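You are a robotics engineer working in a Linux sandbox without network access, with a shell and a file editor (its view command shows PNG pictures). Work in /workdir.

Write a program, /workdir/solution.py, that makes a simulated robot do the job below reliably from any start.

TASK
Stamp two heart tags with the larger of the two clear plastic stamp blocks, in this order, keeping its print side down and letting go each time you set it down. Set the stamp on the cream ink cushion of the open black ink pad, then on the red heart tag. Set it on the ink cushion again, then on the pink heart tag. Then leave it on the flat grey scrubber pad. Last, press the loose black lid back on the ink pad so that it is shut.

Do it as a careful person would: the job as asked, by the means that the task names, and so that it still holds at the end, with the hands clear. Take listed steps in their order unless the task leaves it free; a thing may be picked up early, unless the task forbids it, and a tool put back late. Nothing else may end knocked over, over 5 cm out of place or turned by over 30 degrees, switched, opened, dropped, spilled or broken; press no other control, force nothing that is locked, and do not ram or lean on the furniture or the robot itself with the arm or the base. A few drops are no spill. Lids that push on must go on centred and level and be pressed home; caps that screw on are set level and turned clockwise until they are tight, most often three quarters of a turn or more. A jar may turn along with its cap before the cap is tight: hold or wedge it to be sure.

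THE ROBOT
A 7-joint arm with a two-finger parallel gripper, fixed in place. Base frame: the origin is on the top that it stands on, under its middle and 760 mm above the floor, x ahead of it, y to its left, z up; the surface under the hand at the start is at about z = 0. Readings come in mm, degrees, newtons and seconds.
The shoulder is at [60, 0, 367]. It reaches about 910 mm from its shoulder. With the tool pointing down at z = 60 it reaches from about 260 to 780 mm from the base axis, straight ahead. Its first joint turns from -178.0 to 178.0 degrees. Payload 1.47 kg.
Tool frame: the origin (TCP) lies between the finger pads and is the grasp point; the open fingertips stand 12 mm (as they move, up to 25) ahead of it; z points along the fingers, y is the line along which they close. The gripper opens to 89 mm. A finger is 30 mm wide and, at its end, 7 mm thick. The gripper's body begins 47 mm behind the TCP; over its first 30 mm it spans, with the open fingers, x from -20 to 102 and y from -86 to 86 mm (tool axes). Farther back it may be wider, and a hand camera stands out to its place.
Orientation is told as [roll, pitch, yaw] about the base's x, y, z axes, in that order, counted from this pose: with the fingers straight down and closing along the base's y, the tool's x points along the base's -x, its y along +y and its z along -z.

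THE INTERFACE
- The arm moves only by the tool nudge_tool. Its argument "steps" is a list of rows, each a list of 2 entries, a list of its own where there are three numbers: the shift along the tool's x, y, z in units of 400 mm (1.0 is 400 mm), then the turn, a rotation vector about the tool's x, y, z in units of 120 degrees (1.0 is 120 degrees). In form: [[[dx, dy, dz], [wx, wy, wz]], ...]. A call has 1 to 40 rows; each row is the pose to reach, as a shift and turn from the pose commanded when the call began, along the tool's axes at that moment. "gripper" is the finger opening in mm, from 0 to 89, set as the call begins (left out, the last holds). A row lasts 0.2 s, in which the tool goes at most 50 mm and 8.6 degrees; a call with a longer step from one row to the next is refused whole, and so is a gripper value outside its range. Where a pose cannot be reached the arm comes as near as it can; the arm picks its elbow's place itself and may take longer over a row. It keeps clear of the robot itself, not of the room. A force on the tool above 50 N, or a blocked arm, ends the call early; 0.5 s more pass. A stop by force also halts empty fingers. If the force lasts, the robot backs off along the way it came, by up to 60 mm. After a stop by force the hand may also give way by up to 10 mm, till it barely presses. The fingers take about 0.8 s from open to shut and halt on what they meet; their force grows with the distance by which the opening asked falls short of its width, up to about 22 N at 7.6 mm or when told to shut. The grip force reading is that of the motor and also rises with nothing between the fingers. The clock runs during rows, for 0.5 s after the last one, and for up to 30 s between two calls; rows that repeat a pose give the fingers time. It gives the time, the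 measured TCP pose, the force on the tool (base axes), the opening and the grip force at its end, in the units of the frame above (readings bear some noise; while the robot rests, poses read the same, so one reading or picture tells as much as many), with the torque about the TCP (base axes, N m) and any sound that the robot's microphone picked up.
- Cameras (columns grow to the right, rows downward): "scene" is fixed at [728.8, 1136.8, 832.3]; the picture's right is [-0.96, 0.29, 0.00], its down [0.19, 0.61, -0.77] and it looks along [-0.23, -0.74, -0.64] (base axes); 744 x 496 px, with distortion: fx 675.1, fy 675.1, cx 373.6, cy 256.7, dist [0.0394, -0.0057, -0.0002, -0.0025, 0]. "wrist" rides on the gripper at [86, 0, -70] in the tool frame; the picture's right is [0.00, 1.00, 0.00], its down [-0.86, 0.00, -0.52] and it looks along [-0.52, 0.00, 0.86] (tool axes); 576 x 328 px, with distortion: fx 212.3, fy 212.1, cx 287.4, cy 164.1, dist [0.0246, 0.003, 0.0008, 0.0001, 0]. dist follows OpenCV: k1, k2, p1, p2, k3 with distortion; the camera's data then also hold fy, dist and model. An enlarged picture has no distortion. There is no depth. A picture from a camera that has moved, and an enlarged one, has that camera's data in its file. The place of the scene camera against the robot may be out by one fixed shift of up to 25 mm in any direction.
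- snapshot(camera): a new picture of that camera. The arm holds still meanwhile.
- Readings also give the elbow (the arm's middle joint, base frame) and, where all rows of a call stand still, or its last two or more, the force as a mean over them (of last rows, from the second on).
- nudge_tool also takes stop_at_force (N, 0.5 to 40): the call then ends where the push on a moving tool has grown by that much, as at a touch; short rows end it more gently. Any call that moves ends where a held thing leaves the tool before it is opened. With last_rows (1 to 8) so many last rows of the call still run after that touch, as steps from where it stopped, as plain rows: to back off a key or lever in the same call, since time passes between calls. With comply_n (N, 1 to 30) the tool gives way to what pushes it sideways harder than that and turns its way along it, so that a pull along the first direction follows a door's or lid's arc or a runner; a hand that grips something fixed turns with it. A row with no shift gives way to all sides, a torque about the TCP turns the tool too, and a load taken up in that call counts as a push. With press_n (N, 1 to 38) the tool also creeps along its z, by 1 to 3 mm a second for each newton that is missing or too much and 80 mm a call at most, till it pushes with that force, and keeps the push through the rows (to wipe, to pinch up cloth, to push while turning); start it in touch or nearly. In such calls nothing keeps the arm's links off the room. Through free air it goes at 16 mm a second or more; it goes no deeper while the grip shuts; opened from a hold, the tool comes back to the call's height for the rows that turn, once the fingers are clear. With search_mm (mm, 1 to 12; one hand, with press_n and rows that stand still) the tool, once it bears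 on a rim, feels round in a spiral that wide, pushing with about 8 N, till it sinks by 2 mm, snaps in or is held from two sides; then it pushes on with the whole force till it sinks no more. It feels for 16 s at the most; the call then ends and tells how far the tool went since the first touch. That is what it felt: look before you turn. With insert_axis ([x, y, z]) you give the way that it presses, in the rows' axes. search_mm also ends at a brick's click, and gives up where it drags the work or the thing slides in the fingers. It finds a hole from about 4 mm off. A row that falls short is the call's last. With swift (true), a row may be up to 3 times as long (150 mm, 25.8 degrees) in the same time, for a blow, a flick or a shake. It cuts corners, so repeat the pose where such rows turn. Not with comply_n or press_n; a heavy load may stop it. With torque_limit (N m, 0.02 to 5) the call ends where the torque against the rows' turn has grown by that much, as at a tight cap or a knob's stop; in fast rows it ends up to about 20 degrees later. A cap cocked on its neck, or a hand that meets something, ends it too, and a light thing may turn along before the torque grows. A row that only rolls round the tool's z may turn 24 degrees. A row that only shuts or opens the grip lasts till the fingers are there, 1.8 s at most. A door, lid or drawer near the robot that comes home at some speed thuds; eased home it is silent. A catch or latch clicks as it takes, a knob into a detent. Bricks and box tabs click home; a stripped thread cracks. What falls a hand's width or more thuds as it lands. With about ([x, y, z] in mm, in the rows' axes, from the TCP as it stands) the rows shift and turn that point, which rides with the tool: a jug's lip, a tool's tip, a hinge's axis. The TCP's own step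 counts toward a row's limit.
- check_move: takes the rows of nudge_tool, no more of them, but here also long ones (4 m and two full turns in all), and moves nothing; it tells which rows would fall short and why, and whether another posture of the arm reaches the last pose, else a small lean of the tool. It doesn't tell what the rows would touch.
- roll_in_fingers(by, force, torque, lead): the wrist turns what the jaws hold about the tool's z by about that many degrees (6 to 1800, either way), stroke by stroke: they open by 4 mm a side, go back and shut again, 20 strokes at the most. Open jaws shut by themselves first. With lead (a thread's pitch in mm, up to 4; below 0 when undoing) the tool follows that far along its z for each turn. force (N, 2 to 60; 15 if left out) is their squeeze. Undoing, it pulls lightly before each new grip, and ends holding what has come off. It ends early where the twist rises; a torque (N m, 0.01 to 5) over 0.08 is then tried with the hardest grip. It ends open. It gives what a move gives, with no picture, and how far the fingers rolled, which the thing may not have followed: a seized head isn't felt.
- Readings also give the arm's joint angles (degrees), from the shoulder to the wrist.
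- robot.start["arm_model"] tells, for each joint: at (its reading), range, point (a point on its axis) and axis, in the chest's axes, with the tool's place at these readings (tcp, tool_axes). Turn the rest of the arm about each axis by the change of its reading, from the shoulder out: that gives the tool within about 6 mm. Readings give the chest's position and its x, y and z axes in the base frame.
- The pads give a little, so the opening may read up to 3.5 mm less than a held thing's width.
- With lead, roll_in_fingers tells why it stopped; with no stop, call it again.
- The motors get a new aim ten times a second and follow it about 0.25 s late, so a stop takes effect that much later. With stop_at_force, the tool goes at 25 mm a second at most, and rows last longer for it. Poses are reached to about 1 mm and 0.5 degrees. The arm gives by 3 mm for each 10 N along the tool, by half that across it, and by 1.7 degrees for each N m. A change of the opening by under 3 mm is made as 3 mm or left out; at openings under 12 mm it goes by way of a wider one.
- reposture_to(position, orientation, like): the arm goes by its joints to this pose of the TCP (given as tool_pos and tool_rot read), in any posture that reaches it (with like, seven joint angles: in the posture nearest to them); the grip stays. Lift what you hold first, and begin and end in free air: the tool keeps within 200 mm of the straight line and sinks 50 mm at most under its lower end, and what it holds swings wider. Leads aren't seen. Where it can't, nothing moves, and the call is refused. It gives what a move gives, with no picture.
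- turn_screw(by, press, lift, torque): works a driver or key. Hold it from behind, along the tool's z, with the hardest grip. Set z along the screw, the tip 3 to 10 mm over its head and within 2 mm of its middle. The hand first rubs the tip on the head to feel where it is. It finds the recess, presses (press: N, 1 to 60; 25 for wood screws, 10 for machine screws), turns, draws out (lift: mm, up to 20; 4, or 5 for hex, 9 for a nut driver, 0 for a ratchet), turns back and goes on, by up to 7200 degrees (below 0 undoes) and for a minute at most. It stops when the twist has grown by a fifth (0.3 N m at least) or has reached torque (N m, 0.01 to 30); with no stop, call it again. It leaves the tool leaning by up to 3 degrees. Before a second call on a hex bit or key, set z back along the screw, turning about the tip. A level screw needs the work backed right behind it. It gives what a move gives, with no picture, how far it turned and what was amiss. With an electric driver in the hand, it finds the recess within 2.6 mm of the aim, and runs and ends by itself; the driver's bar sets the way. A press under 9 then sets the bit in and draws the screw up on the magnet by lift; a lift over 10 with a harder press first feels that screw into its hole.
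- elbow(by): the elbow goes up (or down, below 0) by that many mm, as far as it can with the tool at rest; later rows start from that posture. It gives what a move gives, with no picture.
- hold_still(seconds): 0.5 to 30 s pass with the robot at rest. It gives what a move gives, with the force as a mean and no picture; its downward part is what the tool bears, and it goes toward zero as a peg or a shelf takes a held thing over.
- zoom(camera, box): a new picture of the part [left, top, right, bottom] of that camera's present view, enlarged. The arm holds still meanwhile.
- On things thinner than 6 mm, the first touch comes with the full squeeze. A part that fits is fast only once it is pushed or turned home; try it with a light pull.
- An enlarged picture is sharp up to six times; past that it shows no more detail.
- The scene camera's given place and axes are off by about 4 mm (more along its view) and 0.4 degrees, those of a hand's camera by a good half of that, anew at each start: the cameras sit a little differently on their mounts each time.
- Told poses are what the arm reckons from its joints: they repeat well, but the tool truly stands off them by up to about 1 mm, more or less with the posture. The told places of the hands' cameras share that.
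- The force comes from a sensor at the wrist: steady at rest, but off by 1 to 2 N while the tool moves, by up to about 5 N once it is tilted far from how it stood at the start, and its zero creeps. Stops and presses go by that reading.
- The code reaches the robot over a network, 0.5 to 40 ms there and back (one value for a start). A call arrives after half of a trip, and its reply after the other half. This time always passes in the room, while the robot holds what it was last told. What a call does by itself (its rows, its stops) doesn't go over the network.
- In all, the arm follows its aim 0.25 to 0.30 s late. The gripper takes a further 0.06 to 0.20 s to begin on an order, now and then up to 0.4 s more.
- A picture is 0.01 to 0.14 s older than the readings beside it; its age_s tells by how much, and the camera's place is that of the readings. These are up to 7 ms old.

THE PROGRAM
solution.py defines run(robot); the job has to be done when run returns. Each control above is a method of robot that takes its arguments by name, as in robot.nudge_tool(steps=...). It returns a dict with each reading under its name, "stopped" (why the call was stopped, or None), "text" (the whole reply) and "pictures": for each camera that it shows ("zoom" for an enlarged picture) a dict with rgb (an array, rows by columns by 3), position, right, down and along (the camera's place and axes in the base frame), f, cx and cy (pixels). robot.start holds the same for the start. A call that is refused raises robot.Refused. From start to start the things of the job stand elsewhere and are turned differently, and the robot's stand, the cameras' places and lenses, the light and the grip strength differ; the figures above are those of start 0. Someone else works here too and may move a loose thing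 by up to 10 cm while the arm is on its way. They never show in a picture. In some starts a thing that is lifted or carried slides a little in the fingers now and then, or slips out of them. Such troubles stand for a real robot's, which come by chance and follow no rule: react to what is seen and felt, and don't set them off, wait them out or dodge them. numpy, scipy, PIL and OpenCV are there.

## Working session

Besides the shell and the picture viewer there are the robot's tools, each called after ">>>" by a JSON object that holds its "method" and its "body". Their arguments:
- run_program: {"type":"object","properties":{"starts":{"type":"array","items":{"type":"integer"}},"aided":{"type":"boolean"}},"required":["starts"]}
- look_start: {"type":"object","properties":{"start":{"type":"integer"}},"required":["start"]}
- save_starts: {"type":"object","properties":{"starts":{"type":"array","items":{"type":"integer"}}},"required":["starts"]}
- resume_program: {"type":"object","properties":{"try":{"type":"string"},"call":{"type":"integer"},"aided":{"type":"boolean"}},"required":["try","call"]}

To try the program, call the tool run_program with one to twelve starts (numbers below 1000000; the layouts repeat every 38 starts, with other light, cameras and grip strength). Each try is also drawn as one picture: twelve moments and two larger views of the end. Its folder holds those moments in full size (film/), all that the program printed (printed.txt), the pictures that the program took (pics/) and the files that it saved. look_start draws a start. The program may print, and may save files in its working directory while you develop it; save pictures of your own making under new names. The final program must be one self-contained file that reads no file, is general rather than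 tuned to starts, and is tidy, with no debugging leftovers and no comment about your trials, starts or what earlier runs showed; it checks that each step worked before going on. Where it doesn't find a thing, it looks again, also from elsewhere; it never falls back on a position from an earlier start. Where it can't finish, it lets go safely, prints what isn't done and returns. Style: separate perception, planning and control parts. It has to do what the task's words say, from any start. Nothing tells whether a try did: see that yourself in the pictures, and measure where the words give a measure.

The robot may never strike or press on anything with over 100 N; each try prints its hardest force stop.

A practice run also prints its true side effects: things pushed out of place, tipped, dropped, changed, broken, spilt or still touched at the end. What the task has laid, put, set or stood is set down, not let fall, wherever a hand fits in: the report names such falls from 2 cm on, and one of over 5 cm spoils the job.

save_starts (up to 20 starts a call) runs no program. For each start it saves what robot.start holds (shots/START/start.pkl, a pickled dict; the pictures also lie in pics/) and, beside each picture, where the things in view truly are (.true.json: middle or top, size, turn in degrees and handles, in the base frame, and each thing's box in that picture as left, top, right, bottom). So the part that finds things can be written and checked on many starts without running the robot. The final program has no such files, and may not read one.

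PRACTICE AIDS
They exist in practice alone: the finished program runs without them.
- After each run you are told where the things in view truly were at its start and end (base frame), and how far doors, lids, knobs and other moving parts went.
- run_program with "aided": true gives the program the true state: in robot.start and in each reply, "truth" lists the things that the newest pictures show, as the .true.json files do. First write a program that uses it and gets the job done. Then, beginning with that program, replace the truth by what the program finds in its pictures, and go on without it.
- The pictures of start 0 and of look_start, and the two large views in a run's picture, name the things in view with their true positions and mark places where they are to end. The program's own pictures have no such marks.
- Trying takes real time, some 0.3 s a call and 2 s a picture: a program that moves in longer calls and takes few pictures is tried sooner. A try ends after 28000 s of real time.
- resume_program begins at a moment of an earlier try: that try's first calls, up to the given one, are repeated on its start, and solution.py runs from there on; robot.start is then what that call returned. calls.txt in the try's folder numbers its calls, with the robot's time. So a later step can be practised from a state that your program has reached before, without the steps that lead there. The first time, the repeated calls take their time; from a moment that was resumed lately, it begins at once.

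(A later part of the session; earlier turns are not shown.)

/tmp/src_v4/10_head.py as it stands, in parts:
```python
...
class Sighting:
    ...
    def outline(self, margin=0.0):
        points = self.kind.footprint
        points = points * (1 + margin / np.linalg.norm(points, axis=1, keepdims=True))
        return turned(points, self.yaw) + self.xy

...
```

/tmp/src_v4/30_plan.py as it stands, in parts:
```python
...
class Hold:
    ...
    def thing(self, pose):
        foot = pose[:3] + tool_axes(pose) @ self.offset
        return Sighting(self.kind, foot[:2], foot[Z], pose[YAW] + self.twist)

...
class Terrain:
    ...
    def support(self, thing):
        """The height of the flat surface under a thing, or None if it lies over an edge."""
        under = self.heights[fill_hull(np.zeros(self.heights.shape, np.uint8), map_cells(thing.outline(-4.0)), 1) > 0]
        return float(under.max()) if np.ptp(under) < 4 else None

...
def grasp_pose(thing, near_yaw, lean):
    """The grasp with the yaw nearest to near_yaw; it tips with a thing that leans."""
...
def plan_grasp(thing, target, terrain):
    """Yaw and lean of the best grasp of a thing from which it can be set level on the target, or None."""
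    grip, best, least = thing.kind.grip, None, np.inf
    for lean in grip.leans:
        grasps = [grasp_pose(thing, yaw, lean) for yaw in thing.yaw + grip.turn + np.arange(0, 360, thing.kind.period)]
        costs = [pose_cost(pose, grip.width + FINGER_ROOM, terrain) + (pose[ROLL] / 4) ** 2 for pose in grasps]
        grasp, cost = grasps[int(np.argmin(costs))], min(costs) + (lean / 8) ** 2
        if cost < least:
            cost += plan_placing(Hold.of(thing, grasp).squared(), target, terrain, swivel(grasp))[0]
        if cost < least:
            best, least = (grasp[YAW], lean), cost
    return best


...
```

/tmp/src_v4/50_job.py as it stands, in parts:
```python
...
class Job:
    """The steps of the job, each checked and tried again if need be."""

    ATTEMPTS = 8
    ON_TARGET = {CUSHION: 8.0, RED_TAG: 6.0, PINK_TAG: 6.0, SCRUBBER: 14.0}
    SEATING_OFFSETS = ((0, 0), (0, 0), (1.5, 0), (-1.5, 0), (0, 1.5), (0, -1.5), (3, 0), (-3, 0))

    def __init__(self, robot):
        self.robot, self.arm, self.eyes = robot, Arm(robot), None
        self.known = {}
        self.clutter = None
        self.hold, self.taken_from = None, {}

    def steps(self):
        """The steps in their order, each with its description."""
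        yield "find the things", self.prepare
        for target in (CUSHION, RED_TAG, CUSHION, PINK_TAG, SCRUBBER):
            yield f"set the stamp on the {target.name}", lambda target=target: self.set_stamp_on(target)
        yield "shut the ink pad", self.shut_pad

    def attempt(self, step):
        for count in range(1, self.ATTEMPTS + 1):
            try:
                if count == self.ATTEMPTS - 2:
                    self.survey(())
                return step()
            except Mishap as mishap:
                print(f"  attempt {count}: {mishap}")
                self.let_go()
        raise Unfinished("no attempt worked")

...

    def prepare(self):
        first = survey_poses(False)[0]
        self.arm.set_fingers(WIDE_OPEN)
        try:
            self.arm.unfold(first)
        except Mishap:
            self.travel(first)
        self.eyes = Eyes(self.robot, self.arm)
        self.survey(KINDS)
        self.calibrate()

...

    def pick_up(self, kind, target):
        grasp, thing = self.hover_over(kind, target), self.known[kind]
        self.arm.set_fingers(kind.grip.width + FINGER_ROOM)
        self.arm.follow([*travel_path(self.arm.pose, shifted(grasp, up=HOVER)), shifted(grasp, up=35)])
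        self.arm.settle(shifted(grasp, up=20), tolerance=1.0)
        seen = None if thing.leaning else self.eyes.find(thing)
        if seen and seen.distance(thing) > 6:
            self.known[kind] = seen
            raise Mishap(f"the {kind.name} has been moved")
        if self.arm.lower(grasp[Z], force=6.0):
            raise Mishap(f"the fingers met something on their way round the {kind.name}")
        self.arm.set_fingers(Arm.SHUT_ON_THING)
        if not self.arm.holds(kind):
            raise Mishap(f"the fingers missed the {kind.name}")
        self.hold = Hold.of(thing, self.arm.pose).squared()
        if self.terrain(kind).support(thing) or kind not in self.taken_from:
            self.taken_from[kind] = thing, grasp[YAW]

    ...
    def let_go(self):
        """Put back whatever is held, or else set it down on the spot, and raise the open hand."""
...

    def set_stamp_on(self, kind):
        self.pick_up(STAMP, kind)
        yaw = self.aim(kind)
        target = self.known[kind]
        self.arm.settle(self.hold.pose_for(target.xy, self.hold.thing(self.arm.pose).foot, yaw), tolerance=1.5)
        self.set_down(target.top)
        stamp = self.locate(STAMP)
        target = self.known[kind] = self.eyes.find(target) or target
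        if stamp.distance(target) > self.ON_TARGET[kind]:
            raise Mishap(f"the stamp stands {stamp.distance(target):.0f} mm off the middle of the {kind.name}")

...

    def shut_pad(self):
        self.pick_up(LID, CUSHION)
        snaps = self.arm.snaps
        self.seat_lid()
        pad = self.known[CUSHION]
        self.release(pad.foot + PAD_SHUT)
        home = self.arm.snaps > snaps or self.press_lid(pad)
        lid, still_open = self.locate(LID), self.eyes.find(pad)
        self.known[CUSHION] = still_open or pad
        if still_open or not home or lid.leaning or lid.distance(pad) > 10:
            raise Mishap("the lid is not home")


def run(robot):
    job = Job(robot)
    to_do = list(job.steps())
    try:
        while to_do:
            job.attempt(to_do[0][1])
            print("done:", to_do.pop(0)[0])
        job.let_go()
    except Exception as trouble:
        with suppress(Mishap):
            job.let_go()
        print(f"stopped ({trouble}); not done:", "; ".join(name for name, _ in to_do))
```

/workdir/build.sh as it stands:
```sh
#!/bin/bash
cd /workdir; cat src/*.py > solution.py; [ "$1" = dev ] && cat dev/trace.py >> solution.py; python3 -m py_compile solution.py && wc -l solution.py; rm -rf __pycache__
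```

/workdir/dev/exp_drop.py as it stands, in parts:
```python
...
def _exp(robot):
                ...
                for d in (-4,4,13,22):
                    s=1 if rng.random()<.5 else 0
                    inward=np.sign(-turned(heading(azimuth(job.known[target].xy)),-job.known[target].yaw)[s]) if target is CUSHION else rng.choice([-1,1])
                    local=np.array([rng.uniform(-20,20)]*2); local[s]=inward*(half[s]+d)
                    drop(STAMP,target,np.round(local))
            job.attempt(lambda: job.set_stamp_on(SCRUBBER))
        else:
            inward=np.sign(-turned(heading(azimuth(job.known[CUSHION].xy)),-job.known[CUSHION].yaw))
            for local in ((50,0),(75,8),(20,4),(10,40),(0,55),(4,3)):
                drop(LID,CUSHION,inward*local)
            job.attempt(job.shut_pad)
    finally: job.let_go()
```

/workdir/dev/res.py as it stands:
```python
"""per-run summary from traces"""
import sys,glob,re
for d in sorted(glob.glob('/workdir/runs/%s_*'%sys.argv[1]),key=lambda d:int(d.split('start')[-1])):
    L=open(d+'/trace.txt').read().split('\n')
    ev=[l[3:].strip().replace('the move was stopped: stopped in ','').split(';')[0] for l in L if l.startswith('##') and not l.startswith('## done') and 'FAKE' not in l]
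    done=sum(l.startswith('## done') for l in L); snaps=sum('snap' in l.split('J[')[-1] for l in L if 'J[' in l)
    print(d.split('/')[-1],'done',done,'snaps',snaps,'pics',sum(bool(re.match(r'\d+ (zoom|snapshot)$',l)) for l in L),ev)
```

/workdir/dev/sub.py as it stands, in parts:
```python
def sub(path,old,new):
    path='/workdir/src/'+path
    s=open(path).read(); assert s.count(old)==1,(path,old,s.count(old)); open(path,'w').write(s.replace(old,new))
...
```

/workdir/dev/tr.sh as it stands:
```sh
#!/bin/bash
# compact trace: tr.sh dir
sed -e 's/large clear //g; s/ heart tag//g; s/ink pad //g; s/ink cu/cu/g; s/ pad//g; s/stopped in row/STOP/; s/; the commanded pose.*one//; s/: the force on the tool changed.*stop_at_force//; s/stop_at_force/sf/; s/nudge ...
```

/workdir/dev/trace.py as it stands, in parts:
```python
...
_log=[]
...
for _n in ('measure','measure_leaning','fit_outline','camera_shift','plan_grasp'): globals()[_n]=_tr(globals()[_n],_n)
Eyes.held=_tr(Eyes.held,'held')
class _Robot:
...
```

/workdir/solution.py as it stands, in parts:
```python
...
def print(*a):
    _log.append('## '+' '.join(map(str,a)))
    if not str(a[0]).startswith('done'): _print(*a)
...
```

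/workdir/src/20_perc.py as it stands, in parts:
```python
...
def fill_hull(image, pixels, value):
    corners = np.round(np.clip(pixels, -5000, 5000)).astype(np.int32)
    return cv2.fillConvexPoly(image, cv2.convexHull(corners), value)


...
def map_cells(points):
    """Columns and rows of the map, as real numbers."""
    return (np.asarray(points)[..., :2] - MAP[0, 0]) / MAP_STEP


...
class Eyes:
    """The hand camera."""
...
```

```bash
cd /workdir; python3 dev/res.py 020; dev/tr.sh 020_start212 150 | tail -n 32
```

```text
020_start212 done 7 snaps 1 pics 67 []
116 t139.6 rows5 {'gripper': 50.0} -> [535.8 255.8 27.4] [0.3 0.0 -161.7] F[0.1 -0.2 1.3] g60.0/19 J[25 43 3 109 -5 27 13] 
117 t143.6 rows17 -> [330.5 382.3 53.9] [0.0 0.0 -135.0] F[0.0 -0.1 -0.2] g60.0/18 J[44 31 9 127 -13 21 19] 
 measure scrubber [330.9 384.5] 30.00 0.00 -> scrubber[333.6 381.8 f0.0 y133.0 s0.94]
119 t145.1 rows3 -> [334.1 382.8 53.7] [0.0 0.1 -135.0] F[-0.1 -0.1 -0.1] g60.0/19 J[43 31 9 127 -13 22 19] 
120 t148.1 rows19 {'sf': 3.0} -> [333.8 382.9 37.9] [0.0 0.1 -135.0] F[0.1 0.2 0.5] g60.0/19 J[44 34 8 126 -14 20 19] STOP 12: the force on the tool c
121 t150.0 rows5 {'gripper': 78.0} -> [333.8 382.8 37.8] [0.0 0.1 -135.0] F[0.0 0.0 0.0] g78.0/0 J[44 34 8 126 -14 20 19] 
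122 t151.6 rows5 -> [334.1 382.1 107.7] [0.0 0.0 -135.0] F[-0.1 -0.1 0.1] g78.0/0 J[41 23 12 128 -10 29 16] 
 measure stamp [333.7 382.8] 30.00 14.00 -> stamp[333.1 382.2 f14.0 y22.5 s0.71]
 measure scrubber [333.6 381.8] 30.00 0.00 -> scrubber[333.0 381.8 f0.0 y133.0 s0.96]
## done: set the stamp on the scrubber
125 t153.8 rows5 {'gripper': 83.0} -> [334.1 382.2 107.6] [0.0 0.1 -135.0] F[-0.2 0.2 0.1] g83.1/0 J[41 23 12 128 -10 29 16] 
 plan_grasp lid[290.0 176.9 f0.0 y44.9 s0.83] cushion[432.0 506.1 f0.2 y5.5 s0.78] -> (44.94,0)
126 t156.3 rows10 -> [290.1 177.2 93.0] [-0.1 -0.2 -135.0] F[-0.1 0.0 0.2] g83.1/0 J[26 2 10 165 -1 12 -6] 
 measure lid [290.0 176.9] 30.00 0.00 -> lid[289.6 177.1 f0.6 y45.0 s0.82]
128 t157.9 rows4 -> [289.6 177.3 57.8] [-0.1 -0.1 -135.0] F[-0.1 0.0 0.1] g83.1/0 J[30 12 4 163 -12 4 1] 
129 t159.1 rows3 -> [289.8 176.7 42.8] [0.2 0.2 -135.1] F[0.0 -0.1 0.2] g83.1/0 J[34 17 0 162 -13 0 3] 
 measure lid [289.6 177.1] 30.00 0.62 -> lid[290.0 177.3 f1.6 y45.0 s0.81]
131 t161.0 rows3 {'sf': 6.0} -> [289.4 176.3 22.7] [0.2 0.2 -135.1] F[-0.1 0.0 0.3] g83.1/0 J[37 22 -3 161 -13 -4 3] 
132 t163.0 rows5 {'gripper': 50.0} -> [289.4 176.3 22.8] [0.2 0.1 -135.1] F[-0.1 -0.2 0.4] g64.8/21 J[37 22 -3 161 -13 -4 3] 
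133 t169.2 rows28 -> [381.8 502.3 52.9] [-0.1 0.1 -174.5] F[0.1 0.1 -0.1] g64.8/21 J[57 47 0 95 0 37 51] 
 held lid[382.5 502.4 f30.7 y5.5 s0.00] -> lid[382.8 502.7 f32.1 y5.4 t0.4,-0.1 s1.00]
 measure cushion [432.0 506.1] 30.00 0.19 -> cushion[432.4 506.0 f0.7 y5.5 s0.93]
136 t170.8 rows4 -> [431.3 505.2 53.0] [-0.1 0.1 -174.6] F[0.1 -0.2 0.1] g64.8/20 J[53 52 0 85 0 41 48] 
137 t172.0 rows3 -> [431.7 505.7 40.6] [-0.1 0.1 -174.6] F[0.1 -0.1 0.0] g64.8/20 J[53 54 0 84 0 40 48] 
138 t175.7 rows21 {'sf': 11.0} -> [432.0 506.4 28.7] [0.0 0.1 -174.5] F[0.0 0.0 1.5] g64.8/21 J[53 55 0 83 0 40 48] STOP 16: the force on the tool cha
139 t177.7 rows5 {'gripper': 83.0} -> [431.4 505.6 28.7] [0.0 0.1 -174.5] F[0.1 0.1 0.1] g83.1/0 J[53 55 0 84 0 39 48] 
140 t179.3 rows5 -> [431.0 505.4 98.6] [0.0 0.1 -174.5] F[0.2 0.0 0.1] g83.1/0 J[53 47 0 86 0 45 48] 
 measure lid [433.0 506.7] 30.00 6.45 -> lid[432.1 505.9 f6.8 y5.4 s0.81]
 measure cushion [432.4 506.0] 30.00 0.65 -> cushion[406.0 522.2 f0.7 y134.5 s0.00]
## done: shut the ink
144 t181.7 rows5 {'gripper': 89.0} -> [431.0 505.4 98.5] [0.0 0.1 -174.2] F[0.1 0.1 0.2] g88.7/0 J[53 47 0 86 0 45 48] 
145 t182.6 rows2 -> [431.4 505.6 134.6] [0.0 0.1 -174.2] F[0.1 0.1 -0.1] g88.7/0 J[53 43 0 86 0 49 48] 
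```

```bash
cd /workdir; sed -i 's/for local in ((50,0),(75,8),(20,4),(10,40),(0,55),(4,3)):/for local in LOCALS:/' dev/exp_drop.py; ./build.sh dev; (echo "DROPS='lid'; LOCALS=((15,52),(-10,55),(25,57),(0,58),(10,61),(20,64))"; cat dev/exp_drop.py) >> solution.py
```

```text
1330 solution.py
```

>>> {"method": "run_program", "body": {"starts": [212,17], "aided": true}}

```text
start 212: the program ran to its end; ended at 258 s after 229 calls; force stops 0; side effects: none; picture: runs/021_start212/film.png
truly, at the start (base frame, mm): large clear stamp middle [521.0, 168.0, 10.0], turned 167.0 degrees; watermark ink pad middle [432.0, 506.0, 7.0], turned 6.0 degrees; heart tag middle [678.0, 38.0, 3.0], turned -114.0 degrees; heart tag middle [538.0, 254.0, 3.0], turned -135.0 degrees; stamp scrubber middle [332.0, 380.0, 7.0], turned -47.0 degrees; cross-lock tweezers middle [471.0, -104.0, 10.0], turned -51.0 degrees; tweezer arm middle [454.0, -96.0, 8.0], turned to -0.0 degrees (shut 0.0, open 4.0); gift tag middle [559.0, -233.0, 3.0], turned -129.0 degrees; wire stand middle [557.0, -46.0, 13.0], turned to -0.0 degrees (shut 0.0, open 62.0); heat tool middle [504.0, -8.0, 32.0], turned -35.0 degrees; gift tag middle [608.0, -205.0, 3.0], turned -143.0 degrees; heat tool switch middle [496.0, 32.0, 32.0], turned to -0.0 degrees (shut 0.0, open -22.0); heat tool cord middle [364.0, -227.0, 8.0]; joy stamp middle [693.0, -269.0, 12.0], turned -130.0 degrees; washi tape roll middle [640.0, -336.0, 8.0], turned -88.0 degrees; heart tag middle [729.0, -93.0, 3.0], turned -126.0 degrees
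truly, at the end (base frame, mm): large clear stamp middle [521.0, 168.0, 10.0], turned 167.0 degrees; watermark ink pad middle [440.0, 498.0, 7.0], turned 5.0 degrees; heart tag middle [678.0, 38.0, 3.0], turned -114.0 degrees; heart tag middle [538.0, 254.0, 3.0], turned -135.0 degrees; stamp scrubber middle [331.0, 380.0, 7.0], turned -47.0 degrees; ink pad lid middle [440.0, 498.0, 12.0], turned -175.0 degrees; anti-static powder brush middle [750.0, 562.0, 15.0], turned -135.0 degrees; left powder box latch middle [735.0, 326.0, 51.0], turned to -0.0 degrees (shut 0.0, open 100.0); powder box lid middle [706.0, 238.0, 55.0], turned -108.0 degrees; embossing powder box middle [706.0, 238.0, 29.0], turned -108.0 degrees; right powder box latch middle [676.0, 150.0, 51.0], turned to -0.0 degrees (shut 0.0, open 100.0)
truly, parts that move: tweezer arm turns from 0 (shut) to 4 (open) degrees: -0 at the start, -0 to -0 on the way, -0 at the end; wire stand turns from 0 (shut) to 62 (open) degrees: -0 at the start, -0 to -0 on the way, -0 at the end; heat tool switch turns from 0 (shut) to -22 (open) degrees: -0 at the start, -0 to -0 on the way, -0 at the end; right powder box latch turns from 0 (shut) to 100 (open) degrees: -0 at the start, -0 to -0 on the way, -0 at the end; left powder box latch turns from 0 (shut) to 100 (open) degrees: -0 at the start, -0 to -0 on the way, -0 at the end
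  attempt 1: the ink pad lid is never where it was just seen
  attempt 2: the ink pad lid is never where it was just seen
  attempt 1: the ink pad lid slipped out

start 17: the program crashed; ended at 421 s after 301 calls; force stops 0; side effects: none; picture: runs/021_start17/film.png
truly, at the start (base frame, mm): large clear stamp middle [481.0, 197.0, 10.0], turned -123.0 degrees; watermark ink pad middle [647.0, 472.0, 7.0], turned -125.0 degrees; heart tag middle [678.0, 38.0, 3.0], turned -114.0 degrees; heart tag middle [538.0, 253.0, 3.0], turned -135.0 degrees; stamp scrubber middle [466.0, 496.0, 7.0], turned 46.0 degrees; heat tool switch middle [496.0, 32.0, 32.0], turned to -0.0 degrees (shut 0.0, open -22.0); heat tool middle [504.0, -8.0, 32.0], turned -35.0 degrees; right powder box latch middle [676.0, 150.0, 51.0], turned to -0.0 degrees (shut 0.0, open 100.0); craft mat middle [636.0, 71.0, 2.0], turned -135.0 degrees; wire stand middle [557.0, -46.0, 13.0], turned to -0.0 degrees (shut 0.0, open 62.0); powder box lid middle [706.0, 238.0, 55.0], turned -108.0 degrees; cross-lock tweezers middle [471.0, -104.0, 10.0], turned -51.0 degrees; tweezer arm middle [454.0, -96.0, 8.0], turned to -0.0 degrees (shut 0.0, open 4.0); embossing powder box middle [706.0, 238.0, 29.0], turned -108.0 degrees; ink pad lid middle [290.0, 177.0, 6.0], turned -135.0 degrees; left powder box latch middle [735.0, 326.0, 51.0], turned to -0.0 degrees (shut 0.0, open 100.0)
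truly, at the end (base frame, mm): large clear stamp middle [481.0, 197.0, 10.0], turned -123.0 degrees; watermark ink pad middle [655.0, 469.0, 7.0], turned -129.0 degrees; heart tag middle [678.0, 38.0, 3.0], turned -114.0 degrees; heart tag middle [538.0, 253.0, 3.0], turned -135.0 degrees; stamp scrubber middle [491.0, 502.0, 7.0], turned 52.0 degrees; ink pad lid middle [591.0, 495.0, 6.0], turned -129.0 degrees; anti-static powder brush middle [750.0, 562.0, 15.0], turned -135.0 degrees; brush cap middle [773.0, 512.0, 11.0], turned -136.0 degrees; left powder box latch middle [735.0, 326.0, 51.0], turned to -0.0 degrees (shut 0.0, open 100.0); powder box lid middle [706.0, 238.0, 55.0], turned -108.0 degrees; teaspoon middle [806.0, 382.0, 7.0], turned -43.0 degrees; embossing powder box middle [706.0, 238.0, 29.0], turned -108.0 degrees; powder tray middle [873.0, 428.0, 10.0], turned -49.0 degrees; right powder box latch middle [676.0, 150.0, 51.0], turned to -0.0 degrees (shut 0.0, open 100.0); craft mat middle [636.0, 71.0, 2.0], turned -135.0 degrees
truly, parts that move: heat tool switch turns from 0 (shut) to -22 (open) degrees: -0 at the start, -0 to -0 on the way, -0 at the end; right powder box latch turns from 0 (shut) to 100 (open) degrees: -0 at the start, -0 to -0 on the way, -0 at the end; wire stand turns from 0 (shut) to 62 (open) degrees: -0 at the start, -0 to -0 on the way, -0 at the end; tweezer arm turns from 0 (shut) to 4 (open) degrees: -0 at the start, -0 to -0 on the way, -0 at the end; left powder box latch turns from 0 (shut) to 100 (open) degrees: -0 at the start, -0 to -0 on the way, -0 at the end
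  attempt 1: the ink pad lid is never where it was just seen
  attempt 1: the fingers met something on their way round the ink pad lid
  attempt 2: the fingers met something on their way round the ink pad lid
  attempt 3: the fingers met something on their way round the ink pad lid
  attempt 4: the fingers met something on their way round the ink pad lid
  attempt 5: the fingers met something on their way round the ink pad lid
  attempt 1: the fingers met something on their way round the ink pad lid
  attempt 2: the fingers met something on their way round the ink pad lid
  attempt 3: the fingers met something on their way round the ink pad lid
  attempt 4: the fingers met something on their way round the ink pad lid
  attempt 5: the fingers met something on their way round the ink pad lid
  attempt 6: the fingers missed the ink pad lid
  attempt 7: the fingers missed the ink pad lid
  attempt 8: the fingers met something on their way round the ink pad lid
Traceback (most recent call last):
  File "solution.py", line 1329, in run
    try: globals().get('_exp',_run)(_Robot(robot))
         ~~~~~~~~~~~~~~~~~~~~~~~~~~^^^^^^^^^^^^^^^
  File "solution.py", line 1364, in _exp
    job.attempt(job.shut_pad)
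    ~~~~~~~~~~~^^^^^^^^^^^^^^
  File "solution.py", line 1027, in attempt
    raise Unfinished("no attempt worked")
<run_path>.Unfinished: no attempt worked
```

```bash
cd /workdir; python3 - <<'EOF'
import sys; sys.path.insert(0,'dev')
from sub import *
f='50_job.py'
s=open('src/'+f).read()
i=s.index('def run(robot):')
s=s[:i]+'''def run(robot):
    """Do the steps in their order, tell which were not done, and end with the hand open and raised."""
    job = Job(robot)
    to_do = list(job.steps())
    try:
        while to_do:
            description, step = to_do[0]
            job.attempt(step)
            print("done:", description)
            del to_do[0]
    except Exception as trouble:
        print(f"stopped ({trouble}); not done:", "; ".join(description for description, _ in to_do))
    with suppress(Mishap):
        job.let_go()
'''
open('src/'+f,'w').write(s)
sub(f,'''    ATTEMPTS = 8
''','''    ATTEMPTS, REMAP_AT = 8, 6
''')
sub(f,'''    def attempt(self, step):
        for count in range(1, self.ATTEMPTS + 1):
            try:
                if count == self.ATTEMPTS - 2:
''','''    def attempt(self, step):
        """Try a step until it works; after several mishaps the table is mapped anew."""
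        for count in range(1, self.ATTEMPTS + 1):
            try:
                if count == self.REMAP_AT and self.clutter:
''')
EOF
./build.sh; awk 'length>116{print FILENAME": "FNR": "length}' src/*.py; python3 -m pyflakes solution.py 2>&1 | head; python3 - <<'EOF'
import ast,re,collections
src=open('/workdir/solution.py').read(); t=ast.parse(src)
names=set()
for n in ast.walk(t):
    if isinstance(n,(ast.FunctionDef,ast.ClassDef)): names.add(n.name)
    if isinstance(n,ast.Name) and isinstance(n.ctx,ast.Store): names.add(n.id)
    if isinstance(n,ast.Attribute) and isinstance(n.ctx,ast.Store): names.add(n.attr)
    if isinstance(n,ast.alias): names.add((n.asname or n.name).split('.')[0])
    if isinstance(n,ast.arg): names.add(n.arg)
c=collections.Counter(re.findall(r'\w+',src))
print([n for n in names if c[n]<2])
print([n.name for n in ast.walk(t) if isinstance(n,ast.FunctionDef) and not ast.get_docstring(n) and n.end_lineno-n.lineno>5])
EOF
sed -n 112,134p src/20_perc.py
```

```text
1297 solution.py
src/30_plan.py: 65: 118
src/30_plan.py: 169: 119
python3.13: No module named pyflakes
[]
['__init__', 'project', '__init__', 'rows', 'prepare', 'pick_up', 'set_stamp_on', 'shut_pad']


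def colour_scores(view, kind, grid, step, foot, yaws):
    """For each yaw, how well the kind's colour fills its face and the surround borders it."""
    border = 5.0
    reach = int((kind.extent + border) / step) + 2
    inner, seen = view.flatten(view.colours[kind.colour], grid, foot + kind.height)
    outer = view.flatten(view.colours[kind.surround], grid, foot + kind.height)[0] if kind.surround else 1 - inner
    scores = np.ones((len(yaws),) + seen.shape, np.float32)
    for score, yaw in zip(scores, yaws):
        face = np.zeros((2 * reach + 1, 2 * reach + 1), np.uint8)
        cv2.fillPoly(face, [np.round((turned(kind.face, yaw) / step + reach) * 16).astype(np.int32)], 1, shift=4)
        around = (cv2.distanceTransform(1 - face, cv2.DIST_L2, 5) * step <= border) & (face == 0)
        for image, mask in ((inner, face.astype(np.float32)), (outer, around.astype(np.float32))):
            score *= correlate(image * seen, mask) / np.maximum(correlate(seen, mask), 0.5 * mask.sum())
    return scores


def edge_directions(view, grid, step, z):
    """Edge direction on a level plane as a complex number of doubled angle; its size, up to 1,
    tells how clear the edge is, whatever its contrast or polarity."""
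    flat, seen = view.flatten(view.rgb, grid, z)
    flat = cv2.GaussianBlur(np.log(flat + 20), (0, 0), 0.55)
```

```bash
cd /workdir; python3 - <<'EOF'
import sys; sys.path.insert(0,'dev')
from sub import *
f='50_job.py'
sub(f,'''    def prepare(self):
''','''    def prepare(self):
        """Find all things of the job and calibrate the hand camera."""
''')
sub(f,'''    def pick_up(self, kind, target):
''','''    def pick_up(self, kind, target):
        """Grasp a thing, with a last look just before the fingers go round it."""
''')
sub(f,'''    def set_stamp_on(self, kind):
''','''    def set_stamp_on(self, kind):
        """Take the stamp, stand it on a target, let go, and see that it stands in the middle."""
''')
sub(f,'''    def shut_pad(self):
''','''    def shut_pad(self):
        """Take the lid, press it onto the pad until it snaps, and see that it covers the cushion."""
''')
f='30_plan.py'
sub(f,'''        under = self.heights[fill_hull(np.zeros(self.heights.shape, np.uint8), map_cells(thing.outline(-4.0)), 1) > 0]
''','''        covered = fill_hull(np.zeros(self.heights.shape, np.uint8), map_cells(thing.outline(-4.0)), 1)
        under = self.heights[covered > 0]
''')
sub(f,'''    grip, best, least = thing.kind.grip, None, np.inf
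    for lean in grip.leans:
        grasps = [grasp_pose(thing, yaw, lean) for yaw in thing.yaw + grip.turn + np.arange(0, 360, thing.kind.period)]
''','''    grip, best, least = thing.kind.grip, None, np.inf
    yaws = thing.yaw + grip.turn + np.arange(0, 360, thing.kind.period)
    for lean in grip.leans:
        grasps = [grasp_pose(thing, yaw, lean) for yaw in yaws]
''')
s=open('dev/trace.py').read()
if 'CARRY' not in s:
    s=s.replace("Eyes.held=","""_cp=carry_path
def carry_path(hold,*a):
    r=_cp(hold,*a); _log.append('    CARRY maxfoot %.0f'%max(hold.thing(p).foot for p in r)); return r
Eyes.held=""",1); open('dev/trace.py','w').write(s)
EOF
./build.sh dev
```

```text
1342 solution.py
```

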